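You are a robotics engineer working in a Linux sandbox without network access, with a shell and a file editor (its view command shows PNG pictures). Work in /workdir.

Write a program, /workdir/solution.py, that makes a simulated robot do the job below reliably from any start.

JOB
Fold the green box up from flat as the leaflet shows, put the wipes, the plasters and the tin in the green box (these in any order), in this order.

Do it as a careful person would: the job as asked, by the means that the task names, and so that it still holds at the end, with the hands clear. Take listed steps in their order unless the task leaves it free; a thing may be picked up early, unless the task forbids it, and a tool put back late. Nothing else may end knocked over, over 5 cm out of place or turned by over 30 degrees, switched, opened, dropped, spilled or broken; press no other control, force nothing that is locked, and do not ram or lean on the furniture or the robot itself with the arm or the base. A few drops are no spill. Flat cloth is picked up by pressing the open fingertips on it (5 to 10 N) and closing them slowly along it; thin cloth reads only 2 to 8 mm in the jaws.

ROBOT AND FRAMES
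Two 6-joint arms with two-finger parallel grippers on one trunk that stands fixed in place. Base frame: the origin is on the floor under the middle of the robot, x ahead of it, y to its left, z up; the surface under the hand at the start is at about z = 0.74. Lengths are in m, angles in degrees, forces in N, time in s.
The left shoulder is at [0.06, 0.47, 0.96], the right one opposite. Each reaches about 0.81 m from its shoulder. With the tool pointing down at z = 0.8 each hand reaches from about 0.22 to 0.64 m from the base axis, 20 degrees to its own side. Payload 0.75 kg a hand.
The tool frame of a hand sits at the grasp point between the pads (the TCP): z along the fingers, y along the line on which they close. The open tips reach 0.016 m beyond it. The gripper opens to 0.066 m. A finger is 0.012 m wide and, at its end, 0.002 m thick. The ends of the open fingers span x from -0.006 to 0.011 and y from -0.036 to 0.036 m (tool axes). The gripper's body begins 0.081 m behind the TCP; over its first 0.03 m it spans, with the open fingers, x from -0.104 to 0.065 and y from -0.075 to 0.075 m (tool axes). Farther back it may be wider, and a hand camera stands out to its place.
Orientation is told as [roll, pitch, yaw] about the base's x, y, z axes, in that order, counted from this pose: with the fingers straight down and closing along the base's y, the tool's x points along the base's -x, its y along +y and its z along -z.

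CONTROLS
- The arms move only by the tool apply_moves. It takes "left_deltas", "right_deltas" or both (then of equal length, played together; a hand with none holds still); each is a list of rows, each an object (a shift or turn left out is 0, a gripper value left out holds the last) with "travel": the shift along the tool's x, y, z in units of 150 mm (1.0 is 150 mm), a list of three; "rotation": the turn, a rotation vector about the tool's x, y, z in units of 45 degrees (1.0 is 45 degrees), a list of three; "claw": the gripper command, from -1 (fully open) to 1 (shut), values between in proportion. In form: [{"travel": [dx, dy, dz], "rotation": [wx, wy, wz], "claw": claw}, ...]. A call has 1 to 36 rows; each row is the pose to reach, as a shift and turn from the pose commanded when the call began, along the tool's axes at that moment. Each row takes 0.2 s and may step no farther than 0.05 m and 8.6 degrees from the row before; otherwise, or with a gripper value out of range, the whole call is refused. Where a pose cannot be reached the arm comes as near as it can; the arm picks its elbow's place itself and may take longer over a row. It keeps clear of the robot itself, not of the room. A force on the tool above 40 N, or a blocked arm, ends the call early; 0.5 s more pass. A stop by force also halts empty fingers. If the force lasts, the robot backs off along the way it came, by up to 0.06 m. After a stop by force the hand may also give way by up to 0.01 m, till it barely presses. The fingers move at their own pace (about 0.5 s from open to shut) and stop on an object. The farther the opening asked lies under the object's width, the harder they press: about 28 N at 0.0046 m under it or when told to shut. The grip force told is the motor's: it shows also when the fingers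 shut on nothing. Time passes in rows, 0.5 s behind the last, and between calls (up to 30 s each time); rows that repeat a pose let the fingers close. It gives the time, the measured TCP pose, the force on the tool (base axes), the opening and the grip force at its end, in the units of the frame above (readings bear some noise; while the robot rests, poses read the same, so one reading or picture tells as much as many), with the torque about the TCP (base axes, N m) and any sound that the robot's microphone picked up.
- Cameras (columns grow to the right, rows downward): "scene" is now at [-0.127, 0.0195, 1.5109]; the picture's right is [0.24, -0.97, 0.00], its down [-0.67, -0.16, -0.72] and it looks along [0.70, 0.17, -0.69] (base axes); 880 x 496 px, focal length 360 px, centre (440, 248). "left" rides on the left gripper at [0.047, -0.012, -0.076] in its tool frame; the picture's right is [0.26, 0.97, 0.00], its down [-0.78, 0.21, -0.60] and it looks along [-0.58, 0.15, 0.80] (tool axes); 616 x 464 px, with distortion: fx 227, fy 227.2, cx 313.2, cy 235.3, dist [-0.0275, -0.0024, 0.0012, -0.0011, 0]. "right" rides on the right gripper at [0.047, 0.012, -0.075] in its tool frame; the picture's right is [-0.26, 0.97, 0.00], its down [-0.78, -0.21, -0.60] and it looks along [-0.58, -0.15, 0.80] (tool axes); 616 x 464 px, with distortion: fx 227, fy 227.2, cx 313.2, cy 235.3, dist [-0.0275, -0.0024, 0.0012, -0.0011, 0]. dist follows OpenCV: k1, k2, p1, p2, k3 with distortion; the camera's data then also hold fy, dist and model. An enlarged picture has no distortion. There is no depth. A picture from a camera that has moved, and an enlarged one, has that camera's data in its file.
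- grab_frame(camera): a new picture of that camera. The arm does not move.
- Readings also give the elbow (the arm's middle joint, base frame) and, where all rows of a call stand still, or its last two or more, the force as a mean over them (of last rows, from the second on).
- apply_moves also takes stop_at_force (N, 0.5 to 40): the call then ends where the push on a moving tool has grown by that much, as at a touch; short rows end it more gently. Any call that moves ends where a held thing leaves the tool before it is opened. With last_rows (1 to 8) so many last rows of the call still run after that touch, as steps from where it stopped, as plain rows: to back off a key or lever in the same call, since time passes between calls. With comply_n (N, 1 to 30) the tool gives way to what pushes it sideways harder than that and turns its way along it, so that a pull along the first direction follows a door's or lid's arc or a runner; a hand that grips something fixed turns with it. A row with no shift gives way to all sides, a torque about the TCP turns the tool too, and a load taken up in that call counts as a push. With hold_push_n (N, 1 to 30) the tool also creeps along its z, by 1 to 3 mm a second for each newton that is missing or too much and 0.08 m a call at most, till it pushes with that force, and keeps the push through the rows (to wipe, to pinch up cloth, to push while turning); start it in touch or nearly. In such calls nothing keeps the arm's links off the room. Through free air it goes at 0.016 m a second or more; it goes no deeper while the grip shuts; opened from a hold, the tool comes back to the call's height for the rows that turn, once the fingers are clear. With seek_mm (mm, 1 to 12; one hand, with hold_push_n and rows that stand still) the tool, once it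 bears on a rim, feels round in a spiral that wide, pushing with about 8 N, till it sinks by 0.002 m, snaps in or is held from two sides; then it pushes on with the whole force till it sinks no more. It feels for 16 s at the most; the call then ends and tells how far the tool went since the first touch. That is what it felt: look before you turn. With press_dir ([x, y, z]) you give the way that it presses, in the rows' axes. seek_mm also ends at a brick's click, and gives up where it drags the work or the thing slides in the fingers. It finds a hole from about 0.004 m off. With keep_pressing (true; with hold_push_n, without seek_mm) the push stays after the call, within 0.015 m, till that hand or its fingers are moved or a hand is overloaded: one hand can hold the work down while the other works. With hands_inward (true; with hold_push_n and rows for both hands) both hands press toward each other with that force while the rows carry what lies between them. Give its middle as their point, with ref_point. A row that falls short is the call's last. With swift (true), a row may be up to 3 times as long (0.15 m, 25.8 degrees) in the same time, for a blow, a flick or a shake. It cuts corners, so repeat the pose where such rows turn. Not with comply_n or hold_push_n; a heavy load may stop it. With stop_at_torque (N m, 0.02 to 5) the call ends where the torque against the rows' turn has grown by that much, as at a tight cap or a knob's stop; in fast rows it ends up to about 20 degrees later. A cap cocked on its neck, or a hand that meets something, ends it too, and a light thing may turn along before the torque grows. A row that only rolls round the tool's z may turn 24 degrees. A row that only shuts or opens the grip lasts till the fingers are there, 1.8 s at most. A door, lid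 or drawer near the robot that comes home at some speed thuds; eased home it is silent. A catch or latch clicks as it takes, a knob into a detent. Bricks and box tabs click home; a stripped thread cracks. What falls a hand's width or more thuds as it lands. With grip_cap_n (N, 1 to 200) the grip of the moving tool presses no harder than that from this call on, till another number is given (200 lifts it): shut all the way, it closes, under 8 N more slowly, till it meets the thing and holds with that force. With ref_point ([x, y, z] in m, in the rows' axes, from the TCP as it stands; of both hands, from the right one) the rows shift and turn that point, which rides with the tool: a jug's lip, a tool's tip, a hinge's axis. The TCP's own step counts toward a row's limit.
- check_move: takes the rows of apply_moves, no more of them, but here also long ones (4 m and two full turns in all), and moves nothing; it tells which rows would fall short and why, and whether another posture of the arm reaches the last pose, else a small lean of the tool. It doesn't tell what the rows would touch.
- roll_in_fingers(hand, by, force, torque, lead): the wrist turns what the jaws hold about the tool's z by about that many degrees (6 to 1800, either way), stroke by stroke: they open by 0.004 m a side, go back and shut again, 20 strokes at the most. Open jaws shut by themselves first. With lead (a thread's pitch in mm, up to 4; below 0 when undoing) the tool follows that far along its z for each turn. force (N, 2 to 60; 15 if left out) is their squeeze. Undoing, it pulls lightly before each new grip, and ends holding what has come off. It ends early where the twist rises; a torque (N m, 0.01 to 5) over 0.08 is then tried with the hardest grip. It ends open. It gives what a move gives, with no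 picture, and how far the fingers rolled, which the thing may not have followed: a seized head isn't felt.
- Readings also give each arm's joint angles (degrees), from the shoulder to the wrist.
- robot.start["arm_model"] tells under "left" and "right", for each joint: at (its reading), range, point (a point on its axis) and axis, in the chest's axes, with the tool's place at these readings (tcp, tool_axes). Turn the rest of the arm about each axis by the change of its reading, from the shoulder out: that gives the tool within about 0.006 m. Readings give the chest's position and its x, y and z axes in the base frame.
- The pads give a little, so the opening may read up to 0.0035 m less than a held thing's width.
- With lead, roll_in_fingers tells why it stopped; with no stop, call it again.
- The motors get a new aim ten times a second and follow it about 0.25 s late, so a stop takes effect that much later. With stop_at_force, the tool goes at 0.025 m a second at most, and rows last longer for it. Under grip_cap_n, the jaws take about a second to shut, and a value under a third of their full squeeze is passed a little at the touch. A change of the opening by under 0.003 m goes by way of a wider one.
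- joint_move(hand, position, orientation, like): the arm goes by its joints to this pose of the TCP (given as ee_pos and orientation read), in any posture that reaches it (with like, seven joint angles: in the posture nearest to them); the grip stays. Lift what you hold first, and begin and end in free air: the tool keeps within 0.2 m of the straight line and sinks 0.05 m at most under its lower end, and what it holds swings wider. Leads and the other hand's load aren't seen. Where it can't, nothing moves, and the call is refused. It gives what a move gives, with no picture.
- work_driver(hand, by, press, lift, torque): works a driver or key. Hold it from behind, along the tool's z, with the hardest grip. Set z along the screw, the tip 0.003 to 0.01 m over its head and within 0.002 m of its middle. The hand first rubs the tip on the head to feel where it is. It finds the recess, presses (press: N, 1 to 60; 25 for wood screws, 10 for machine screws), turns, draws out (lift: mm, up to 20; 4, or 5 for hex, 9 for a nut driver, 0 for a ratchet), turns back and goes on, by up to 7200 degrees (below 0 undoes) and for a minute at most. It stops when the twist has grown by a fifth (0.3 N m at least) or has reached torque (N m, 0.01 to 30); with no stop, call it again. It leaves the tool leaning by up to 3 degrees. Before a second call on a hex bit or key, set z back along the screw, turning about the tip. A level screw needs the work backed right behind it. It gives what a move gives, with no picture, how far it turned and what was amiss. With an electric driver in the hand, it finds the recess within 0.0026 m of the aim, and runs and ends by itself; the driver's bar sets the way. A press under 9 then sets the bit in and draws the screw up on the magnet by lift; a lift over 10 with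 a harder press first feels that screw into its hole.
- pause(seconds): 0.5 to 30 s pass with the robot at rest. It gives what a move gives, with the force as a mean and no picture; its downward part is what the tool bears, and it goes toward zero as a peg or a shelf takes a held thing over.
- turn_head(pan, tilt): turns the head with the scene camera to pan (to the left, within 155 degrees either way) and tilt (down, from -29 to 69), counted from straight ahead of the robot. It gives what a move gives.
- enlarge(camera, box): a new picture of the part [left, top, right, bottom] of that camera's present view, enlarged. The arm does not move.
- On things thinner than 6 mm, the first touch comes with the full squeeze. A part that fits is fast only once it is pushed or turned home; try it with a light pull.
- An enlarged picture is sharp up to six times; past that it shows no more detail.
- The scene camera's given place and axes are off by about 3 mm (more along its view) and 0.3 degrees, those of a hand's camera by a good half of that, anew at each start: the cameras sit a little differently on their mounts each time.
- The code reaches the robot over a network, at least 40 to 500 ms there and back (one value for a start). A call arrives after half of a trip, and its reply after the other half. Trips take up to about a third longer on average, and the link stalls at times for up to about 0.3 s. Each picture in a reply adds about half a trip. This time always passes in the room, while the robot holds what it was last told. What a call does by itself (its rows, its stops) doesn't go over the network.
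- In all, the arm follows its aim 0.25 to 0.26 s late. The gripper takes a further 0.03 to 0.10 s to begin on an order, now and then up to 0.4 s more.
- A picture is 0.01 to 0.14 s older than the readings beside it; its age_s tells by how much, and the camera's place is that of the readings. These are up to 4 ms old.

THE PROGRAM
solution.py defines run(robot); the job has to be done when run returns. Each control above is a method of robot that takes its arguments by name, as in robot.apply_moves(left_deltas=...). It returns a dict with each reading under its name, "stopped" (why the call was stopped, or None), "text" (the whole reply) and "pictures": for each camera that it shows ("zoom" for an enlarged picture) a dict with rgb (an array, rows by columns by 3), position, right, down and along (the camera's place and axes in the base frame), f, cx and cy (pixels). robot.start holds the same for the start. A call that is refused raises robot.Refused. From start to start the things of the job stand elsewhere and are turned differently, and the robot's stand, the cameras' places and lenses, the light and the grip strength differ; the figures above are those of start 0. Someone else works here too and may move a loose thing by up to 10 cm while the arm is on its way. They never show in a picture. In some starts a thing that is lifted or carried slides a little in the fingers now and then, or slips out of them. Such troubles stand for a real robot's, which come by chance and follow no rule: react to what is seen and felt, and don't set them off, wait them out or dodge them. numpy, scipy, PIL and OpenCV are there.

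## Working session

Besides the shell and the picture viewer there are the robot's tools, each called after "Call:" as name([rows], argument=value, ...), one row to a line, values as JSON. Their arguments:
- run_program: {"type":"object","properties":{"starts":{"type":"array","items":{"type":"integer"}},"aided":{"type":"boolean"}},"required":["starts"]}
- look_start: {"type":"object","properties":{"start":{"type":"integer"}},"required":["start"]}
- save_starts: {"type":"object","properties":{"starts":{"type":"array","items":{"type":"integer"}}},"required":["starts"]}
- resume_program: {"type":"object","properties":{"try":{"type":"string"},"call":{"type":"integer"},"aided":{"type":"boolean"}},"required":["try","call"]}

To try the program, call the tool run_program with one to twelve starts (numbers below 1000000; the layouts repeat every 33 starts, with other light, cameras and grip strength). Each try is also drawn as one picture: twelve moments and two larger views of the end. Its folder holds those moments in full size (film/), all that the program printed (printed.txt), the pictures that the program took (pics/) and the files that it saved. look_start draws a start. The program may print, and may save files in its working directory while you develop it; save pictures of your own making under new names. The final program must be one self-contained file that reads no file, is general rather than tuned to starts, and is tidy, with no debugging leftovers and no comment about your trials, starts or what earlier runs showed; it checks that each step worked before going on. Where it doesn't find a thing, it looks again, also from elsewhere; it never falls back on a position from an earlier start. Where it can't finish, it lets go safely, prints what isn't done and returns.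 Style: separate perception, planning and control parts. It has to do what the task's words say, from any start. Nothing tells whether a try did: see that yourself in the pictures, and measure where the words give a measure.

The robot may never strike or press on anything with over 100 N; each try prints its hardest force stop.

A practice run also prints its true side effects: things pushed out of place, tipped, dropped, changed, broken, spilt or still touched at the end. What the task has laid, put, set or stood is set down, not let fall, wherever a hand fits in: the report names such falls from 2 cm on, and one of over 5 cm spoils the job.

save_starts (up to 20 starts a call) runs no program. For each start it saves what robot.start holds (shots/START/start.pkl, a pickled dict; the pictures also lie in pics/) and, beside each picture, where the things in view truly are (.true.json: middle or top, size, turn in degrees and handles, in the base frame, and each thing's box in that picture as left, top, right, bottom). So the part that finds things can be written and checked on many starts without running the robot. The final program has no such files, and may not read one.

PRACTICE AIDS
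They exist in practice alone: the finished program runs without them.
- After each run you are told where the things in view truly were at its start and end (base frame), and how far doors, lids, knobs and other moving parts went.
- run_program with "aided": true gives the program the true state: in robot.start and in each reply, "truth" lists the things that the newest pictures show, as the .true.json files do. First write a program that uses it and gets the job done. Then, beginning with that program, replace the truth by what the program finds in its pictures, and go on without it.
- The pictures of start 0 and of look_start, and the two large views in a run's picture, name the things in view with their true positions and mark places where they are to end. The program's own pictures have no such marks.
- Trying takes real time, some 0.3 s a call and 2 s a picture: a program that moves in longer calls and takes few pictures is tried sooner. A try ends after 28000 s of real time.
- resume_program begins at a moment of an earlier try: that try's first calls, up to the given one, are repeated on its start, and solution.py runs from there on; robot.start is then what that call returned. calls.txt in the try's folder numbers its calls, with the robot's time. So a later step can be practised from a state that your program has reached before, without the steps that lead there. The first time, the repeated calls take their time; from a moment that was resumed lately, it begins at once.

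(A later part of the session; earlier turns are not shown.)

Call:
run_program(starts=[0,25,14,9], aided=true)

```text
start 0: the program ran to its end; ended at 1016 s after 585 calls; force stops 1, the hardest at 42 N; side effects: none; picture: runs/078_start0/film.png
truly, at the start (base frame, m): green box middle [0.318, 0.36, 0.741], turned -45.0 degrees; wipes middle [0.413, 0.022, 0.762], turned -51.0 degrees; green box inside top [0.321, 0.363, 0.743], turned -45.0 degrees; plasters middle [0.471, 0.076, 0.759], turned -48.0 degrees; tin middle [0.53, 0.13, 0.761], turned -47.0 degrees; green box right front ear middle [0.342, 0.211, 0.741], turned to 0.0 degrees (shut 90.0, open 0.0); small bamboo board middle [0.475, 0.079, 0.743], turned -47.0 degrees; green box back wall middle [0.382, 0.424, 0.741], turned to 0.0 degrees (shut 90.0, open 0.0); green box right inner wall middle [0.454, 0.225, 0.741], turned to 0.0 degrees (shut 90.0, open 0.0); green box right wall top middle [0.431, 0.247, 0.741], turned to 0.0 degrees (shut 90.0, open 0.0); green box left back ear middle [0.295, 0.51, 0.741], turned to 0.0 degrees (shut 90.0, open 0.0); green box front wall middle [0.254, 0.296, 0.741], turned to 0.0 degrees (shut 90.0, open 0.0); green box left outer wall middle [0.228, 0.45, 0.741], turned to 0.0 degrees (shut 90.0, open 0.0); green box right outer wall middle [0.408, 0.27, 0.741], turned to 0.0 degrees (shut 90.0, open 0.0); green box right back ear middle [0.468, 0.337, 0.741], turned to 0.0 degrees (shut 90.0, open 0.0); green box left wall top middle [0.205, 0.473, 0.741], turned to 0.0 degrees (shut 90.0, open 0.0)
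truly, at the end (base frame, m): green box middle [0.297, 0.224, 0.741], turned -96.0 degrees; wipes middle [0.303, 0.265, 0.758], turned -5.0 degrees; green box inside top [0.301, 0.224, 0.743], turned -96.0 degrees; plasters middle [0.316, 0.208, 0.755], turned -1.0 degrees; tin middle [0.284, 0.161, 0.757], turned 12.0 degrees; green box left wall top middle [0.307, 0.319, 0.8], turned to 82.4 degrees (shut 90.0, open 0.0); green box left front ear middle [0.273, 0.322, 0.769], turned to 89.5 degrees (shut 90.0, open 0.0); green box left outer wall middle [0.307, 0.322, 0.771], turned to 89.6 degrees (shut 90.0, open 0.0); green box left inner wall middle [0.306, 0.315, 0.772], turned to 96.8 degrees (shut 90.0, open 0.0); box leaflet middle [0.348, 0.803, 0.873], turned -58.0 degrees; green box front wall middle [0.236, 0.23, 0.771], turned to 90.5 degrees (shut 90.0, open 0.0); green box back wall middle [0.358, 0.218, 0.771], turned to 90.7 degrees (shut 90.0, open 0.0)
truly, parts that move: green box right front ear turns from 90 (shut) to 0 (open) degrees: 0 at the start, -9.5 to 151.4 on the way, 89.5 at the end; green box back wall turns from 90 (shut) to 0 (open) degrees: 0 at the start, 0 to 142.3 on the way, 90.7 at the end; green box right inner wall turns from 90 (shut) to 0 (open) degrees: 0 at the start, 0 to 108.6 on the way, 97.5 at the end; green box right wall top turns from 90 (shut) to 0 (open) degrees: 0 at the start, 0 to 100.1 on the way, 81.7 at the end; green box left back ear turns from 90 (shut) to 0 (open) degrees: 0 at the start, -9.2 to 148.1 on the way, 89.5 at the end; green box front wall turns from 90 (shut) to 0 (open) degrees: 0 at the start, 0 to 141.8 on the way, 90.5 at the end; green box left outer wall turns from 90 (shut)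 to 0 (open) degrees: 0 at the start, 0 to 92.8 on the way, 89.6 at the end; green box right outer wall turns from 90 (shut) to 0 (open) degrees: 0 at the start, 0 to 94.7 on the way, 89.6 at the end
i98
   see 443 slr s463 d0.05 err 5.6 -0.6 -0.8 
   see 456 slr s300 d0.08 err 5.4 0.1 0.2 Li-6
  !! stop 467 stopped in row 2 (left hand): the held thing left the tool; the commanded pose is now the measured one r[ 6.  3. 11.]
  !! 467 [('heard', 'click, click')]
   see 480 slr s452 d0.03 err 5.9 -0.4 -0.7 
   see 480 slr s452 d0.03 err 5.9 -0.5 -0.7 LF-9 LB-8
   see 485 s s219 d0.06 err 5.9 -0.3 -0.6 
   find 487 tin s 1.00 [ 8.7 -0.3 -2.7] y+0
   find 489 plasters s 1.00 [ 8.5 -0.6 -3.5] y+1
   find 491 wipes s 0.21 [253.  214.   -3.3] y-85
   find 492 wipes s 1.00 [ 7.  -0.9 -3.6] y+0
   find 494 tin s 1.00 [ 8.7 -0.4 -2.6] y+0
492 t885 pack tin left spin210 p12 r0 w66 slot[ 58. -12.] | (302,220,-93) F91 LF90 RF90? B91 LB90 RB90? Lo90 Lt82 Li97 Ro90? Rt82? Ri98?
   rest 497 tin l 1.00 [ 4.4  1.  -2.9] y+0
   rest 499 tin l 1.00 [ 4.1  0.4 -0.7] y+0
   see 508 sl s245 d0.05 err 5.9 -0.2 -0.6 
   hand 509 tin l 1.00 [4.4 0.6 0.1] y+0
   set 518 t[57 -7 16]
   see 520 sl s264 d0.04 err 6.0 0.2 0.2 
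   put  521 tin l 1.00 [ 5.   1.  -0.5] y+0
   find 523 plasters s 0.79 [ 8.4 -0.5 -3.5] y+0
521 t932 pack plasters left spin180 p-12 r0 w60 slot[ 2. 18.] | (297,217,-95) F90 LF90 RF90? B91 LB90 RB90? Lo90? Lt82 Li97 Ro90 Rt82 Ri98
   rest 526 plasters l 1.00 [ 6.  -0.9 -1.5] y+0
   rest 528 plasters l 1.00 [ 5.7 -1.  -0.8] y+0
   see 535 sl s241 d0.09 err 6.1 0.2 0.1 
   hand 536 plasters l 1.00 [ 6.8 -0.4 -1.2] y-1
   set 543 t[57 -8 16] p[ 1 18 14]y1
   see 545 sl s282 d0.06 err 6.0 0.2 0.2 
   put  546 plasters l 1.00 [ 7.1  0.1 -1. ] y-0
   find 548 wipes s 0.41 [248.1 240.4  -3.3] y+21
   find 549 wipes s 1.00 [ 6.9 -0.8 -3. ] y+0
546 t965 pack wipes left spin180 p-12 r0 w64 slot[-48.   0.] | (297,217,-95) F90 LF90 RF90? B91 LB90 RB90? Lo90 Lt82 Li97 Ro90 Rt82 Ri98
   rest 552 wipes l 0.98 [ 4.  -0.4 -0.9] y-0
   rest 554 wipes l 1.00 [ 4.2 -0.4 -0.6] y-0
   see 563 sl s215 d0.13 err 6.4 0.2 0.1 
   hand 564 wipes l 0.98 [ 6.   0.1 -0.2] y+0
   set 572 t[64 -6 16] p[14 21 14]y5 w[-41   2  17]y1
   see 574 sl s266 d0.07 err 6.1 0.3 0.1 
   put  575 wipes l 1.00 [6.2 0.5 1.4] y+1
   see 578 s s223 d0.05 err 6.0 0.3 0.1 
   find 580 tin s 1.00 [ 5.1 -0.7  1.3] y+0
   find 582 plasters s 0.90 [ 5.5 -0.9  1. ] y+0
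   find 584 wipes s 0.23 [359.5  -2.    0.6] y-31
   find 585 wipes s 1.00 [ 5.3 -0.2  0.9] y+1
Done: the box is folded and holds all three goods.
END 585 t1010 (297,224,-96) F90 LF90 RF90? B91 LB90 RB90? Lo90 Lt82 Li97 Ro90? Rt82? Ri98?

start 25: the program ran to its end; ended at 888 s after 578 calls; force stops 1, the hardest at 40 N; side effects: none; picture: runs/078_start25/film.png
truly, at the start (base frame, m): green box middle [0.339, 0.281, 0.741], turned -53.0 degrees; wipes middle [0.507, -0.059, 0.762], turned -50.0 degrees; green box inside top [0.343, 0.283, 0.743], turned -53.0 degrees; plasters middle [0.565, -0.004, 0.759], turned -46.0 degrees; tin middle [0.622, 0.051, 0.761], turned -46.0 degrees; green box right front ear middle [0.341, 0.129, 0.741], turned to 0.0 degrees (shut 90.0, open 0.0); green box right inner wall middle [0.454, 0.127, 0.741], turned to 0.0 degrees (shut 90.0, open 0.0); green box right wall top middle [0.435, 0.152, 0.741], turned to 0.0 degrees (shut 90.0, open 0.0); small bamboo board middle [0.568, 0.0, 0.743], turned -46.0 degrees; green box right outer wall middle [0.415, 0.178, 0.741], turned to 0.0 degrees (shut 90.0, open 0.0); green box front wall middle [0.267, 0.226, 0.741], turned to 0.0 degrees (shut 90.0, open 0.0); green box back wall middle [0.412, 0.335, 0.741], turned to 0.0 degrees (shut 90.0, open 0.0); green box left back ear middle [0.338, 0.432, 0.741], turned to 0.0 degrees (shut 90.0, open 0.0); green box right back ear middle [0.484, 0.236, 0.741], turned to 0.0 degrees (shut 90.0, open 0.0); green box left outer wall middle [0.263, 0.383, 0.741], turned to 0.0 degrees (shut 90.0, open 0.0); green box left wall top middle [0.244, 0.409, 0.741], turned to 0.0 degrees (shut 90.0, open 0.0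)
truly, at the end (base frame, m): green box middle [0.265, 0.482, 0.741], turned -96.0 degrees; wipes middle [0.507, -0.059, 0.762], turned -50.0 degrees; green box inside top [0.269, 0.482, 0.743], turned -96.0 degrees; plasters middle [0.565, -0.004, 0.759], turned -46.0 degrees; tin middle [0.622, 0.051, 0.761], turned -46.0 degrees; green box front wall middle [0.197, 0.489, 0.77], turned to 77.1 degrees (shut 90.0, open 0.0); green box right front ear middle [0.213, 0.386, 0.774], turned to 76.6 degrees (shut 90.0, open 0.0); green box right back ear middle [0.296, 0.377, 0.774], turned to 75.4 degrees (shut 90.0, open 0.0); green box right wall top middle [0.25, 0.336, 0.779], turned to -0.5 degrees (shut 90.0, open 0.0); green box right outer wall middle [0.252, 0.361, 0.759], turned to 37.5 degrees (shut 90.0, open 0.0); green box right inner wall middle [0.247, 0.311, 0.798], turned to -0.2 degrees (shut 90.0, open 0.0); green box back wall middle [0.332, 0.475, 0.77], turned to 77.9 degrees (shut 90.0, open 0.0); green box left front ear middle [0.234, 0.587, 0.774], turned to 77.4 degrees (shut 90.0, open 0.0); green box left inner wall middle [0.277, 0.594, 0.802], turned to 70.3 degrees (shut 90.0, open 0.0); green box left back ear middle [0.316, 0.578, 0.774], turned to 77.0 degrees (shut 90.0, open 0.0); green box left outer wall middle [0.277, 0.6, 0.763], turned to 46.5 degrees (shut 90.0, open 0.0)
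truly, parts that move: green box right front ear turns from 90 (shut) to 0 (open) degrees: 0 at the start, -7.3 to 149.1 on the way, 76.6 at the end; green box right inner wall turns from 90 (shut) to 0 (open) degrees: 0 at the start, -0.2 to 1.4 on the way, -0.2 at the end; green box right wall top turns from 90 (shut) to 0 (open) degrees: 0 at the start, -0.5 to 1.3 on the way, -0.5 at the end; green box right outer wall turns from 90 (shut) to 0 (open) degrees: 0 at the start, 0 to 94.4 on the way, 37.5 at the end; green box front wall turns from 90 (shut) to 0 (open) degrees: 0 at the start, 0 to 141.4 on the way, 77.1 at the end; green box back wall turns from 90 (shut) to 0 (open) degrees: 0 at the start, 0 to 139.9 on the way, 77.9 at the end; green box left back ear turns from 90 (shut) to 0 (open) degrees: 0 at the start, -6.9 to 148.7 on the way, 77 at the end; green box right back ear turns from 90 (shut) to 0 (open) degrees: 0 at the start, -6.9 to 148 on the way, 75.4 at the end
4 Lo+46 Li+70 Ro-8 Ri+126
   see 564 sl s-221 d7.43 RF LF B L LB R F RB err 129.7 -17.7 -2.8 F-3 RB+4 Lo-29 Li-114 Ro-6 Ri+126
   see 571 sl s71 d0.61 R LB RB L err -4.2 -47.8 -0.1 F+5 LF-78 RF-73 LB-84 RB+4 Lo-47 Li-37 Ro+16 Ri+140
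   see 571 sl s63 d0.62 LF LB RB R err 0.6 -47.2 0.1 F-3 LF-70 RF-69 B+5 LB-85 RB+4 Lo-38 Li-112 Ro+15 Ri+135
   see 571 sl s52 d0.71 RF L LB R RB err 7.1 -58.2 -0.4 F-9 LF-80 RF-5 B+11 LB-82 RB+4 Lo-51 Li-113 Ro+23 Ri+129
   see 571 sl s-61 d1.68 LF B L LB R F RB err -0.2 -76.4 4.5 F+6 LF-65 RF-72 RB+4 Lo-17 Li-107 Ri+124
   see 571 sl s116 d0.41 LB RB R err -3.0 -34.1 -0.0 F+5 LF-77 RF-73 LB-70 RB+34 Lo-26 Ri+142
   see 571 sl s-6 d1.09 RF L LB R LF RB err -1.8 -34.5 0.8 F+3 RB+4 Lo+5 Li-16 Ro+14
   see 571 sl s-21 d1.20 RF B L LB R F RB err 19.3 -47.6 5.8 F-14 LF-71 RF+27 B+17 LB+12 RB+4 Lo-42 Li-104 Ro+13 Ri+132
   see 571 sl s-5 d1.11 RF B L LB R F err 20.4 -48.0 6.5 F-13 LF-72 RF-45 B+21 RB+4 Lo-42 Li-105 Ro+13 Ri+91
   see 571 sl s73 d0.59 R LB RB L err -4.3 -47.1 0.0 F+5 LF-77 LB-83 RB+4 Lo-55 Li-50 Ro+15 Ri+124
   see 571 sl s92 d0.51 R LB RB L err -6.1 -49.0 -0.1 F+4 LF-77 B-3 LB-84 RB+4 Lo-53 Li-49 Ro+18 Ri+117
   see 578 sl s-98 d3.41 RF LF B L LB R F err 10.4 -55.6 -22.8 F-52 LF-40 B+16 LB+13 Lo-49 Li-109 Ro+24 Ri+106
   see 578 sl s-92 d3.06 RF LF B L LB R F err 5.4 -54.7 -25.1 F-46 LF-48 B+17 LB+3 RB-3 Lo-49 Li-107 Ro+24 Ri+106
   see 578 sl s-101 d3.02 LF B L LB R F err 3.7 -64.5 -24.3 F-47 LF+16 B+11 LB+12 RB+10 Lo-49 Li-112 Ro+50 Ri+4
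   see 578 sl s-97 d3.02 LF B L LB R F err 2.0 -63.1 -24.0 F-46 LF+12 B+7 RB+7 Lo-48 Li-113 Ro+50 Ri+4
   see 578 sl s-142 d5.91 RF LF B L R F err 22.0 -28.2 -24.1 F-57 LF+14 B+17 LB+12 RB+4 Lo+41 Li+29 Ri+110
   see 578 sl s-138 d6.33 RF LF B L LB R F err 15.1 -35.6 -25.1 F-57 LF+4 B+19 LB+3 RB+4 Lo-12 Li-4 Ro+4 Ri+103
   see 578 sl s-108 d4.20 RF LF B L R F RB err 19.8 -57.3 -23.5 F-59 LF+27 B+23 LB+12 Lo+52 Li+23 Ro+45 Ri+103
   see 578 sl s-117 d4.79 RF LF B L R F err 16.9 -61.7 -28.2 F-59 LF+28 B+18 RB+4 Lo+45 Li+29 Ro+45 Ri+103
   see 578 sl s-105 d4.01 RF LF B L R F RB err -4.2 -51.8 -24.7 F-29 LF-50 B+8 LB+12 RB-7 Lo+48 Li+70 Ro+44 Ri+106
   see 578 sl s-123 d6.05 RF B L LB R LF RB err 0.5 -43.6 -27.1 F-80 LF-20 B+10 RB+4 Lo-19 Ro+15 Ri+110
Stopped: the box cannot be made out
Not done: folding the box (press L, tuck R); putting the tin in; putting the plasters in; putting the wipes in
END 578 t888 (265,482,-96) F77 LF77 RF77 B78 LB77 RB75 Lo46 Lt38? Li70 Ro38

start 14: the program ran to its end; ended at 503 s after 324 calls; force stops 1, the hardest at 40 N; side effects: gift left inner is still touched; picture: runs/078_start14/film.png
truly, at the start (base frame, m): green box middle [0.303, 0.196, 0.741], turned -57.0 degrees; wipes middle [0.599, -0.086, 0.762], turned 126.0 degrees; green box inside top [0.306, 0.199, 0.743], turned -57.0 degrees; plasters middle [0.537, -0.137, 0.759], turned 129.0 degrees; tin middle [0.475, -0.188, 0.761], turned 130.0 degrees; green box back wall middle [0.379, 0.245, 0.741], turned to 0.0 degrees (shut 90.0, open 0.0); green box right back ear middle [0.444, 0.141, 0.741], turned to 0.0 degrees (shut 90.0, open 0.0); green box right outer wall middle [0.372, 0.089, 0.741], turned to 0.0 degrees (shut 90.0,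 open 0.0); green box front wall middle [0.227, 0.148, 0.741], turned to 0.0 degrees (shut 90.0, open 0.0); green box left back ear middle [0.312, 0.347, 0.741], turned to 0.0 degrees (shut 90.0, open 0.0); green box right wall top middle [0.389, 0.062, 0.741], turned to 0.0 degrees (shut 90.0, open 0.0); green box left outer wall middle [0.234, 0.304, 0.741], turned to 0.0 degrees (shut 90.0, open 0.0); green box right front ear middle [0.294, 0.045, 0.741], turned to 0.0 degrees (shut 90.0, open 0.0); green box right inner wall middle [0.406, 0.035, 0.741], turned to 0.0 degrees (shut 90.0, open 0.0); green box left wall top middle [0.217, 0.331, 0.741], turned to 0.0 degrees (shut 90.0, open 0.0); green box left front ear middle [0.162, 0.251, 0.741], turned to 0.0 degrees (shut 90.0, open 0.0)
truly, at the end (base frame, m): green box middle [0.337, 0.306, 0.741], turned -50.0 degrees; wipes middle [0.599, -0.086, 0.762], turned 126.0 degrees; green box inside top [0.34, 0.308, 0.743], turned -50.0 degrees; plasters middle [0.537, -0.137, 0.759], turned 129.0 degrees; tin middle [0.475, -0.188, 0.761], turned 130.0 degrees; green box right back ear middle [0.435, 0.256, 0.775], turned to 76.9 degrees (shut 90.0, open 0.0); green box back wall middle [0.389, 0.35, 0.77], turned to 76.2 degrees (shut 90.0, open 0.0); green box right front ear middle [0.367, 0.199, 0.777], turned to 78.3 degrees (shut 90.0, open 0.0); green box right outer wall middle [0.419, 0.208, 0.742], turned to 0.5 degrees (shut 90.0, open 0.0); green box right wall top middle [0.44, 0.184, 0.742], turned to 0.0 degrees (shut 90.0, open 0.0); green box left back ear middle [0.303, 0.411, 0.775], turned to 74.7 degrees (shut 90.0, open 0.0); green box front wall middle [0.282, 0.259, 0.769], turned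 to 70.1 degrees (shut 90.0, open 0.0); green box right inner wall middle [0.461, 0.16, 0.742], turned to -0.0 degrees (shut 90.0, open 0.0); green box left front ear middle [0.236, 0.353, 0.777], turned to 77.1 degrees (shut 90.0, open 0.0); green box left outer wall middle [0.255, 0.402, 0.749], turned to 15.7 degrees (shut 90.0, open 0.0); green box left wall top middle [0.235, 0.426, 0.758], turned to -1.8 degrees (shut 90.0, open 0.0)
truly, parts that move: green box back wall turns from 90 (shut) to 0 (open) degrees: 0 at the start, 0 to 142 on the way, 76.2 at the end; green box right back ear turns from 90 (shut) to 0 (open) degrees: 0 at the start, -9.6 to 149.2 on the way, 76.9 at the end; green box right outer wall turns from 90 (shut) to 0 (open) degrees: 0 at the start, 0 to 1.4 on the way, 0.5 at the end; green box front wall turns from 90 (shut) to 0 (open) degrees: 0 at the start, 0 to 138.5 on the way, 70.1 at the end; green box left back ear turns from 90 (shut) to 0 (open) degrees: 0 at the start, -9.6 to 147.1 on the way, 74.7 at the end; green box right wall top turns from 90 (shut) to 0 (open) degrees: 0 at the start, -0.1 to 0 on the way, 0 at the end; green box left outer wall turns from 90 (shut) to 0 (open) degrees: 0 at the start, 0 to 94.3 on the way, 15.7 at the end; green box right front ear turns from 90 (shut) to 0 (open) degrees: 0 at the start, -3.4 to 153.1 on the way, 78.3 at the end
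 
   see 116 sl s290 d0.10 err 4.3 -0.7 -0.6 F-4
116 t174 pinch F  | (382,153,-86) B77
   see 119 sl s215 d0.08 err 5.7 -0.8 -0.6 F-4
   see 134 sl s231 d0.05 err 6.5 -1.1 0.1 
134 t200 pinch F  | (382,153,-87) F18 B77
   see 138 sl s248 d0.06 err 6.0 -1.2 0.1 
   see 154 sl s230 d0.05 err 5.6 -0.7 0.1 
154 t228 pinch F  | (384,152,-87) F29 B77
   see 158 sl s247 d0.06 err 5.4 -0.8 0.1 
   see 172 sl s189 d0.14 err 11.1 -1.9 -0.1 F-3 B+9 LB-3 RB+3 Ro-6
172 t252 bend F  | (386,154,-86) F62 B72
   see 176 sl s231 d0.15 L err 11.4 -1.7 -0.6 F-4 B+9 LB-3 Li+3 Ro-6 Ri+4
   see 188 sl s315 d0.07 err 5.8 -0.6 -0.3 B+3 Li+3 Ro-3 Ri+4
188 t281 ear RF  | (392,152,-86) F76 B72
   see 192 sl s197 d0.16 RF err 5.6 -0.3 -0.2 B+3 Li+3 Ro-3 Ri+4
   see 203 sl s332 d0.06 err 5.6 -1.7 -0.3 Li+3 Ro-3 Ri+4
203 t303 ear LB  | (387,154,-84) F73 RF79 B72
   see 206 sl s330 d0.05 err 5.7 -1.5 -0.2 Ri+4
   see 217 sl s332 d0.04 err 5.1 -1.1 -0.3 Ri+3
217 t327 ear LF  | (401,147,-77) F73 RF78 B74 LB76
   see 220 sl s231 d0.21 R err 5.2 -0.7 -0.3 Ri+3
   see 230 sl s313 d0.05 err 5.8 0.2 -0.9 Ri+3
230 t349 move {'wall': 'F'} -> [344. 309. -49.] | (398,144,-78) F71 LF78 RF78 B74 LB75
   see 233 sl s178 d0.19 F err 5.8 -0.1 -0.8 Ri+3
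   see 242 sl s160 d0.17 F R err 5.8 1.0 -0.2 Lo-3 Li+3 Ri+3
242 t367 ear RB  | (338,309,-49) F70 LF78 RF78 B74 LB75
   see 245 sl s297 d0.07 err 6.0 0.5 0.0 Ri+4
   see 256 sl s311 d0.04 err 6.4 1.0 -0.3 Lo-3 Li+5 Ri+3
256 t393 tip L {'wall': 'B'} | (339,315,-52) F70 LF78 RF78 B75 LB75 RB77
   see 259 sl s280 d0.05 err 5.6 0.8 -0.2 Li+4 Ri+3
   see 270 sl s224 d0.11 err 6.3 1.8 -0.6 
270 t416 tip L {'wall': 'B'} | (338,311,-51) F70 LF77 RF78 B76 LB75 RB77 Lo16
   see 273 sl s228 d0.06 err 6.0 1.6 -0.7 
   see 283 sl s235 d0.09 err 5.8 1.2 -0.3 
283 t437 tip L {'wall': 'B'} | (337,310,-51) F70 LF77 RF78 B76 LB75 RB77 Lo16
   see 286 sl s217 d0.07 err 5.7 1.1 -0.3 
   see 295 sl s225 d0.09 err 5.8 1.3 -0.9 
295 t456 tip L {'wall': 'B'} | (337,308,-50) F70 LF77 RF78 B76 LB75 RB77 Lo16
   see 298 sl s214 d0.07 err 5.7 1.3 -0.9 
   see 309 sl s227 d0.08 err 6.2 1.5 -0.5 
309 t478 tip L {'wall': 'B'} | (336,306,-50) F70 LF77 RF78 B76 LB75 RB77 Lo16
   see 312 sl s221 d0.06 err 6.1 1.5 -0.5 Li+3
   see 321 sl s231 d0.08 err 5.8 1.1 -0.1 Li+3
Stopped: gave up on: tip L
Not done: folding the box (tip L, tip R, tuck L, tuck R); putting the tin in; putting the plasters in; putting the wipes in
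END 324 t503 (337,306,-50) F70 LF77 RF78 B76 LB75 RB77 Lo16

start 9: the program ran to its end; ended at 893 s after 590 calls; force stops 1, the hardest at 42 N; side effects: none; picture: runs/078_start9/film.png
truly, at the start (base frame, m): green box middle [0.352, 0.179, 0.741], turned -60.0 degrees; wipes middle [0.447, -0.154, 0.762], turned -46.0 degrees; green box inside top [0.356, 0.181, 0.743], turned -60.0 degrees; plasters middle [0.501, -0.095, 0.759], turned -42.0 degrees; tin middle [0.555, -0.036, 0.761], turned -42.0 degrees; green box front wall middle [0.273, 0.134, 0.741], turned to 0.0 degrees (shut 90.0, open 0.0); green box right front ear middle [0.335, 0.028, 0.741], turned to 0.0 degrees (shut 90.0, open 0.0); green box left outer wall middle [0.289, 0.289, 0.741], turned to 0.0 degrees (shut 90.0, open 0.0); green box left front ear middle [0.214, 0.24, 0.741], turned to 0.0 degrees (shut 90.0, open 0.0); green box right inner wall middle [0.447, 0.012, 0.741], turned to 0.0 degrees (shut 90.0, open 0.0); green box back wall middle [0.431, 0.224, 0.741], turned to 0.0 degrees (shut 90.0, open 0.0); small bamboo board middle [0.504, -0.091, 0.743], turned -42.0 degrees; green box left wall top middle [0.273, 0.317, 0.741], turned to 0.0 degrees (shut 90.0, open 0.0); green box right wall top middle [0.431, 0.04, 0.741], turned to 0.0 degrees (shut 90.0, open 0.0); green box right outer wall middle [0.415, 0.068, 0.741], turned to 0.0 degrees (shut 90.0, open 0.0); green box left back ear middle [0.369, 0.329, 0.741], turned to 0.0 degrees (shut 90.0, open 0.0)
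truly, at the end (base frame, m): green box middle [0.352, 0.027, 0.741], turned 20.0 degrees; wipes middle [0.313, 0.012, 0.758], turned -70.0 degrees; green box inside top [0.351, 0.031, 0.743], turned 20.0 degrees; plasters middle [0.363, 0.049, 0.755], turned 111.0 degrees; tin middle [0.414, 0.043, 0.757], turned -84.0 degrees; box leaflet middle [0.473, 0.589, 0.873], turned -40.0 degrees
truly, parts that move: green box front wall turns from 90 (shut) to 0 (open) degrees: 0 at the start, 0 to 139.5 on the way, 90.7 at the end; green box right front ear turns from 90 (shut) to 0 (open) degrees: 0 at the start, -5 to 152.1 on the way, 89.5 at the end; green box left outer wall turns from 90 (shut) to 0 (open) degrees: 0 at the start, 0 to 94.5 on the way, 89.6 at the end; green box left front ear turns from 90 (shut) to 0 (open) degrees: 0 at the start, -5 to 150.6 on the way, 89.6 at the end; green box right inner wall turns from 90 (shut) to 0 (open) degrees: 0 at the start, -0.1 to 106.3 on the way, 91.4 at the end; green box back wall turns from 90 (shut) to 0 (open) degrees: 0 at the start, 0 to 138.9 on the way, 91.2 at the end; green box left wall top turns from 90 (shut) to 0 (open) degrees: 0 at the start, -0.1 to 99.2 on the way, 80.8 at the end; green box right wall top turns from 90 (shut) to 0 (open) degrees: 0 at the start, -0.1 to 98.7 on the way, 87.9 at the end
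 LB90? RB90? Lo90? Lt81? Li98? Ro90? Rt88? Ri91?
   see 466 sl s217 d0.19 F err 1.6 1.0 -0.0 
   see 476 sl s189 d0.25 F R err 1.4 1.2 0.5 
   find 478 tin s 0.12 [21.1 76.3 -3. ] y+0
   find 483 tin s 1.00 [ 4.8  0.7 -2.5] y+0
476 t763 pack tin right spin60 p-34 r0 w66 slot[ 58. -12.] | (356,36,20) F91? LF90? RF90? B91? LB90? RB90? Lo90? Lt81? Li98? Ro90? Rt88? Ri91?
   rest 486 tin r 1.00 [ 2.5  3.6 -1.4] y+0
   rest 488 tin r 1.00 [ 2.1  3.5 -0.3] y+0
   see 495 sr s180 d0.15 R err 1.3 0.8 0.4 
   hand 496 tin r 0.92 [2.3 1.2 1.2] y+0
   set 505 t[59 -6 16]
   see 507 sr s221 d0.06 err 1.8 0.6 -0.5 
   put  508 tin r 1.00 [0.5 2.5 2.6] y+0
   find 510 plasters s 0.47 [-12.4  15.5  20.5] y+90
   find 515 plasters s 1.00 [ 4.6 -0.  -3.2] y+0
508 t804 pack plasters right spin180 p-24 r0 w60 slot[ 2. 18.] | (358,30,21) F91? LF90? RF90? B91? LB90? RB90? Lo90? Lt81? Li98? Ro90? Rt88? Ri91?
   rest 518 plasters r 1.00 [ 2.3  0.1 -2. ] y-0
   rest 520 plasters r 0.96 [ 2.3  0.  -1.2] y+0
   see 529 sr s188 d0.16 err 1.2 0.5 -0.6 
   hand 530 plasters r 0.98 [ 0.   3.9 -0.9] y+1
   set 539 t[65 -7 16] p[ 0 15 14]y0
   see 541 sr s195 d0.16 err 0.7 0.4 -0.6 B-3
   put  542 plasters r 0.86 [-0.3  7.   1.6] y+0 tilt5/0
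   find 544 wipes s 0.56 [246.1 206.7  -3.3] y+78
   find 545 wipes s 0.98 [ 4.2 -0.6 -3.6] y+1
542 t842 pack wipes right spin0 p0 r0 w64 slot[-50.   0.] | (361,31,21) F91 LF90? RF90 B91 LB90? RB90? Lo90 Lt81 Li98 Ro90 Rt88 Ri91
   rest 548 wipes r 1.00 [ 1.4  3.7 -3.5] y+0
   rest 550 wipes r 1.00 [ 0.8  3.  -2.3] y+1
   see 557 sr s106 d0.40 B err 0.8 1.0 -0.5 B-4
   hand 558 wipes r 0.97 [ 0.3  1.1 -1.5] y+0
   set 566 t[64 -6 16] p[18 17 14]y1 w[-42  -1  17]y0
   see 568 sr s186 d0.09 err 1.6 1.3 -0.0 
   put  569 wipes r 1.00 [1.1 1.6 4.3] y-0
   see 572 s s197 d0.10 err 1.9 1.2 -0.1 
   find 574 tin s 1.00 [1.1 1.2 1.3] y+0
   find 576 plasters s 0.51 [ 1.7 -0.4  0.8] y-11
   find 577 plasters s 0.80 [0.4 1.4 0.8] y+1
   find 579 wipes s 0.32 [380.7  40.6   0.7] y-77
   find 580 wipes s 0.65 [6.  0.2 1. ] y-17
   find 581 wipes s 0.25 [-7.9 17.6 29. ] y+19
   find 584 wipes s 0.33 [380.9  40.7   0.7] y-78
   find 585 wipes s 0.61 [ 5.8 -0.3  1.1] y-20
   find 586 wipes s 0.25 [-5.  20.2  1.1] y+79
   find 589 wipes s 0.30 [382.1  69.7   0.7] y+37
   find 590 wipes s 0.85 [0.9 0.5 0.6] y+1
Done: the box is folded and holds all three goods.
END 590 t891 (352,27,20) F91? LF90? RF90? B91? LB90? RB90? Lo90? Lt81? Li98? Ro90? Rt88? Ri91?
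```

```bash
cd /workdir; for s in 25 0; do echo == $s; grep -v "^   see\|^   find\|^   rest\|^   hand\|^   put\|^$" runs/078_start$s/printed.txt | cut -c1-190; done
```

```text
== 25
  calib left [ 0.6  0.2 -0.3 -2.6 -2.2 -2.2 -7.  -4.4 -0.1  0.2 -0.1 -0.2]
17 t21 pinch F  | (339,281,-53) 
35 t47 pinch F  | (334,279,-54) F8
52 t71 pinch F  | (336,281,-54) F22
69 t94 pinch F  | (340,281,-54) F32
86 t118 bend F  | (346,285,-53) F64
101 t140 pinch B  | (349,286,-53) F77
  !! stop 115 stopped in row 5 (left hand): the force on the tool passed its limit at 40 N (the readings are from after the  l[11.  2. 20.]
Interrupted (pinch B): stopped in row 5 (left hand): the force on the tool passed its limit at 40 N (the readings are from after the stop); the commanded pose is now the measured one
125 t173 pinch B  | (347,285,-53) F76 B11
143 t198 pinch B  | (344,284,-52) F76 B23
164 t225 pinch B  | (340,284,-52) F76 B32
181 t248 bend B  | (335,285,-52) F74 B64
195 t268 ear RF  | (334,285,-52) F74 B78
208 t293 ear LB  | (329,287,-50) F72 RF78 B78
222 t318 ear RB  | (338,289,-45) F72 RF77 B77 LB77
236 t340 move {'wall': 'F'} -> [ 435.  196. -111.] | (340,301,-51) F72 RF77 B77 LB77 RB76
248 t359 ear LF  | (429,195,-111) F71 RF77 B77 LB77 RB76
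261 t384 tip L {'wall': 'F'} | (423,195,-114) F71 LF78 RF77 B77 LB77 RB76
274 t406 tip R {'wall': 'F'} | (427,197,-113) F70 LF77 RF77 B74 LB76 RB76 Lo44
290 t437 move {'wall': 'F'} -> [403. 162. -99.] | (428,193,-114) F69 LF77 RF77 B72 LB76 RB75 Lo44 Ro44
302 t451 tuck L {'lean': 22} | (399,164,-99) F68 LF76 RF77 B72 LB76 RB75 Lo44 Ro44
  calib right [-0.4  0.1 -0.1  0.3  3.3  0.5  8.8 -1.   1.8 -0.1  0.  -0.1]
368 t536 tuck L {'lean': 22} | (400,162,-100) F92? LF78 RF78 B78 LB77 RB76 Lo50 Lt40 Li64 Ro43
414 t598 tuck L {'lean': 22} | (402,162,-100) F92? LF78 RF78 B78 LB77 RB76 Lo49 Lt40 Li68 Ro42
  !! stop 443 stopped in row 2 (left hand): the held thing left the tool; the commanded pose is now the measured one r[ 4.  6. 19.]
  !! stop 451 stopped in row 1 (left hand): the held thing left the tool; the commanded pose is now the measured one r[ 4.  6. 19.]
462 t661 tuck L {'lean': 22} | (404,163,-101) F91? LF78 RF78 B78 LB77 RB76 Lo50 Lt40 Li69 Ro41
  !! stop 498 stopped in row 1 (left hand): the held thing left the tool; the commanded pose is now the measured one r[ 5.  7. 20.]
507 t721 tuck L {'lean': 22} | (406,165,-102) F91? LF78 RF78 B78 LB77 RB76 Lo50 Lt40 Li71 Ro41
  !! stop 544 stopped in row 1 (left hand): the held thing left the tool; the commanded pose is now the measured one r[ 3.  9. 21.]
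  !! stop 545 stopped in row 1 (left hand): the held thing left the tool; the commanded pose is now the measured one r[ 0. -0.  0.]
  !! stop 546 stopped in row 1 (left hand): the held thing left the tool; the commanded pose is now the measured one
  !! 563 [('heard', 'thud')]
Stopped: the box cannot be made out
Not done: folding the box (press L, tuck R); putting the tin in; putting the plasters in; putting the wipes in
END 578 t888 (265,482,-96) F77 LF77 RF77 B78 LB77 RB75 Lo46 Lt38? Li70 Ro38
== 0
  calib left [-0.2 -0.  -0.3  1.5 -3.   1.7 -6.3  1.9  0.8 -0.1  0.1  0.1]
17 t27 pinch B  | (318,360,-45) 
33 t56 pinch B  | (316,358,-45) B14
51 t85 pinch B  | (313,357,-45) B26
68 t115 raise B  | (310,355,-44) B34
80 t134 bend B  | (301,349,-45) B56
94 t160 move {'wall': 'B'} -> [397. 411.  -1.] | (299,350,-46) B78
106 t182 pinch F  | (387,410,-1) B78
120 t214 pinch F  | (387,412,-1) F18 B77
139 t245 pinch F  | (386,412,-1) F29 B77
  !! stop 151 stopped in row 1 (left hand): the force on the tool passed its limit at 42 N (the readings are from after the  l[12. -1. 13.]
157 t272 raise F  | (386,413,-1) F36 B77
171 t293 bend F  | (384,419,-1) F56 B77
185 t319 ear LF  | (384,417,0) F78 B77
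208 t360 ear LB  | (390,404,-5) F77 LF78 B77
222 t383 ear RF  | (397,409,0) F77 LF78 B77 LB78
236 t416 move {'wall': 'F'} -> [326. 357.  63.] | (395,402,3) F78 LF78 RF79 B77 LB77?
249 t439 ear RB  | (323,358,61) F78 LF78 RF78 B77 LB77
262 t462 tip L {'wall': 'F'} | (317,357,57) F78 LF78 RF78 B78 LB77 RB79
276 t490 tip L {'wall': 'F'} | (317,359,57) F78 LF77 RF78 B78 LB77 RB79 Lo16
290 t515 tip L {'wall': 'F'} | (318,360,56) F78 LF77 RF78 B78 LB77 RB79 Lo16
304 t541 tip L {'wall': 'F'} | (317,364,56) F77 LF77 RF78 B78 LB77 RB79 Lo16
318 t567 tip L {'wall': 'F'} | (316,365,56) F75 LF77 RF78 B78 LB77 RB78 Lo16
330 t590 move {'wall': 'B'} -> [351. 190.  55.] | (317,369,55) F74 LF77 RF78 B78 LB77 RB78 Lo16
344 t615 tip R {'wall': 'B'} | (346,190,55) F74 LF77 RF78 B78 LB77 RB78 Lo27
357 t644 tuck R {'lean': 22} | (348,189,55) F73 LF77 RF78 B77 LB77 RB78 Lo32 Ro45
  calib right [-0.3 -0.1  0.3  1.1 -0.6  0.2  4.7 -2.   3.9 -0.   0.  -0.1]
  !! stop 409 stopped in row 2 (left hand): the held thing left the tool; the commanded pose is now the measured one r[ 6.  8. 19.]
  !! stop 412 stopped in row 1 (left hand): the held thing left the tool; the commanded pose is now the measured one r[ 5.  8. 20.]
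  !! 414 [('heard', 'click, click')]
423 t753 move {'wall': 'B'} -> [307. 218. -94.] | (347,189,56) F91 LF86 RF90 B91? LB87 RB90 Lo32 Ro90 Rt81 Ri98
438 t796 tuck L {'lean': 22} | (303,219,-93) F91 LF86 RF90 B91 LB87 RB90 Lo37 Ro90 Rt81 Ri98
  !! stop 467 stopped in row 2 (left hand): the held thing left the tool; the commanded pose is now the measured one r[ 6.  3. 11.]
  !! 467 [('heard', 'click, click')]
492 t885 pack tin left spin210 p12 r0 w66 slot[ 58. -12.] | (302,220,-93) F91 LF90 RF90? B91 LB90 RB90? Lo90 Lt82 Li97 Ro90? Rt82? Ri98?
   set 518 t[57 -7 16]
521 t932 pack plasters left spin180 p-12 r0 w60 slot[ 2. 18.] | (297,217,-95) F90 LF90 RF90? B91 LB90 RB90? Lo90? Lt82 Li97 Ro90 Rt82 Ri98
   set 543 t[57 -8 16] p[ 1 18 14]y1
546 t965 pack wipes left spin180 p-12 r0 w64 slot[-48.   0.] | (297,217,-95) F90 LF90 RF90? B91 LB90 RB90? Lo90 Lt82 Li97 Ro90 Rt82 Ri98
   set 572 t[64 -6 16] p[14 21 14]y5 w[-41   2  17]y1
Done: the box is folded and holds all three goods.
END 585 t1010 (297,224,-96) F90 LF90 RF90? B91 LB90 RB90? Lo90 Lt82 Li97 Ro90? Rt82? Ri98?
```

```bash
cd /workdir && for s in 14 9; do echo == $s; grep -v "^   see\|^   find\|^   rest\|^   hand\|^   put\|^$" runs/078_start$s/printed.txt | cut -c1-150; done
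```

```text
== 14
  calib left [-0.4 -0.1 -0.1  3.6 -2.2  2.  -2.3  5.4  0.6  0.  -0.   0.2]
17 t22 pinch B  | (303,196,-57) 
33 t48 pinch B  | (302,200,-57) B7
  !! stop 48 stopped in row 6 (left hand): the force on the tool passed its limit at 40 N (the readings are from after the  l[ 12. -16.  24.]
Interrupted (pinch B): stopped in row 6 (left hand): the force on the tool passed its limit at 40 N (the readings are from after the stop); the comman
58 t84 pinch B  | (301,200,-57) B18
72 t105 pinch B  | (298,199,-56) B28
88 t129 bend B  | (295,201,-57) B58
104 t154 move {'wall': 'B'} -> [389. 155. -87.] | (294,201,-57) B78
116 t174 pinch F  | (382,153,-86) B77
134 t200 pinch F  | (382,153,-87) F18 B77
154 t228 pinch F  | (384,152,-87) F29 B77
172 t252 bend F  | (386,154,-86) F62 B72
188 t281 ear RF  | (392,152,-86) F76 B72
203 t303 ear LB  | (387,154,-84) F73 RF79 B72
217 t327 ear LF  | (401,147,-77) F73 RF78 B74 LB76
230 t349 move {'wall': 'F'} -> [344. 309. -49.] | (398,144,-78) F71 LF78 RF78 B74 LB75
242 t367 ear RB  | (338,309,-49) F70 LF78 RF78 B74 LB75
256 t393 tip L {'wall': 'B'} | (339,315,-52) F70 LF78 RF78 B75 LB75 RB77
270 t416 tip L {'wall': 'B'} | (338,311,-51) F70 LF77 RF78 B76 LB75 RB77 Lo16
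283 t437 tip L {'wall': 'B'} | (337,310,-51) F70 LF77 RF78 B76 LB75 RB77 Lo16
295 t456 tip L {'wall': 'B'} | (337,308,-50) F70 LF77 RF78 B76 LB75 RB77 Lo16
309 t478 tip L {'wall': 'B'} | (336,306,-50) F70 LF77 RF78 B76 LB75 RB77 Lo16
Stopped: gave up on: tip L
Not done: folding the box (tip L, tip R, tuck L, tuck R); putting the tin in; putting the plasters in; putting the wipes in
END 324 t503 (337,306,-50) F70 LF77 RF78 B76 LB75 RB77 Lo16
== 9
  calib left [ 0.2  0.1 -0.1 -2.   0.9  0.   1.7 -2.   0.6  0.1  0.  -0.1]
17 t24 pinch B  | (352,179,-60) 
36 t53 pinch B  | (349,178,-60) B11
57 t83 pinch B  | (348,178,-60) B24
77 t112 pinch B  | (345,176,-60) B33
  !! stop 89 stopped in row 1 (left hand): the force on the tool passed its limit at 42 N (the readings are from after the  l[ -1. -17.  19.]
95 t139 bend B  | (342,174,-58) B63
110 t163 pinch F  | (341,177,-59) B76
128 t190 pinch F  | (340,178,-59) F13 B76
147 t218 pinch F  | (341,179,-59) F24 B76
166 t246 raise F  | (341,179,-59) F34 B76
178 t263 bend F  | (352,185,-59) F56 B75
193 t287 ear LB  | (353,184,-58) F76 B75
208 t310 ear RF  | (362,184,-54) F76 B76 LB78
222 t334 ear RB  | (356,183,-52) F75 RF79 B76 LB78
235 t357 move {'wall': 'F'} -> [ 375.   27. -130.] | (358,190,-54) F75 RF79 B77 LB78 RB78
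246 t376 ear LF  | (373,27,-129) F74 RF79 B77 LB78 RB78
258 t401 tip L {'wall': 'F'} | (367,26,-132) F72 LF78 RF79 B76 LB78 RB78
272 t427 move {'wall': 'F'} -> [ 474.  177. -117.] | (368,26,-132) F72 LF77 RF79 B73 LB77 RB78 Lo45
286 t452 tip R {'wall': 'F'} | (473,174,-117) F71 LF77 RF79 B73 LB77 RB78 Lo45
300 t474 move {'wall': 'F'} -> [370. 114. -86.] | (474,172,-116) F70 LF77 RF78 B72 LB77 RB77 Lo45 Ro45
312 t492 tuck L {'lean': 15} | (371,114,-86) F70 LF77 RF78 B72 LB77 RB77 Lo45 Ro45
  calib right [ 0.1 -0.1 -0.1  0.5 -2.1 -1.5 -3.6 -3.4  2.   0.   0.1  0. ]
  !! stop 360 stopped in row 2 (left hand): the held thing left the tool; the commanded pose is now the measured one r[ 7.  7. 19.]
  !! stop 369 stopped in row 1 (left hand): the held thing left the tool; the commanded pose is now the measured one r[ 6.  7. 18.]
  !! 371 [('heard', 'click, click')]
379 t592 move {'wall': 'F'} -> [359.  67.  49.] | (372,111,-86) F91 LF90 RF87 B91? LB90 RB88 Lo90 Lt80 Li99 Ro44
394 t634 tuck R {'lean': 15} | (359,65,49) F91 LF90 RF87 B91 LB90 RB88 Lo90 Lt80 Li99 Ro44
  !! stop 419 stopped in row 2 (left hand): the held thing left the tool; the commanded pose is now the measured one r[ 3.  5. 11.]
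  !! stop 423 stopped in row 1 (left hand): the held thing left the tool; the commanded pose is now the measured one r[ 3.  5. 11.]
  !! stop 424 stopped in row 1 (left hand): the held thing left the tool; the commanded pose is now the measured one r[0. 0. 0.]
  !! stop 425 stopped in row 1 (left hand): the held thing left the tool; the commanded pose is now the measured one
  !! stop 426 stopped in row 1 (left hand): the held thing left the tool; the commanded pose is now the measured one
434 t692 press R  | (358,66,50) F91 LF90 RF90 B91? LB90 RB90 Lo90 Lt81 Li98 Ro90 Rt80 Ri100
  !! 445 [('heard', 'click, click')]
461 t728 move {'wall': 'F'} -> [359.  38.  20.] | (357,67,50) F91? LF90? RF90? B91? LB90? RB90? Lo90? Lt81? Li98? Ro90? Rt88? Ri91?
476 t763 pack tin right spin60 p-34 r0 w66 slot[ 58. -12.] | (356,36,20) F91? LF90? RF90? B91? LB90? RB90? Lo90? Lt81? Li98? Ro90? Rt88? Ri91?
   set 505 t[59 -6 16]
508 t804 pack plasters right spin180 p-24 r0 w60 slot[ 2. 18.] | (358,30,21) F91? LF90? RF90? B91? LB90? RB90? Lo90? Lt81? Li98? Ro90? Rt88? Ri91?
   set 539 t[65 -7 16] p[ 0 15 14]y0
542 t842 pack wipes right spin0 p0 r0 w64 slot[-50.   0.] | (361,31,21) F91 LF90? RF90 B91 LB90? RB90? Lo90 Lt81 Li98 Ro90 Rt88 Ri91
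   set 566 t[64 -6 16] p[18 17 14]y1 w[-42  -1  17]y0
Done: the box is folded and holds all three goods.
END 590 t891 (352,27,20) F91? LF90? RF90? B91? LB90? RB90? Lo90? Lt81? Li98? Ro90? Rt88? Ri91?
```

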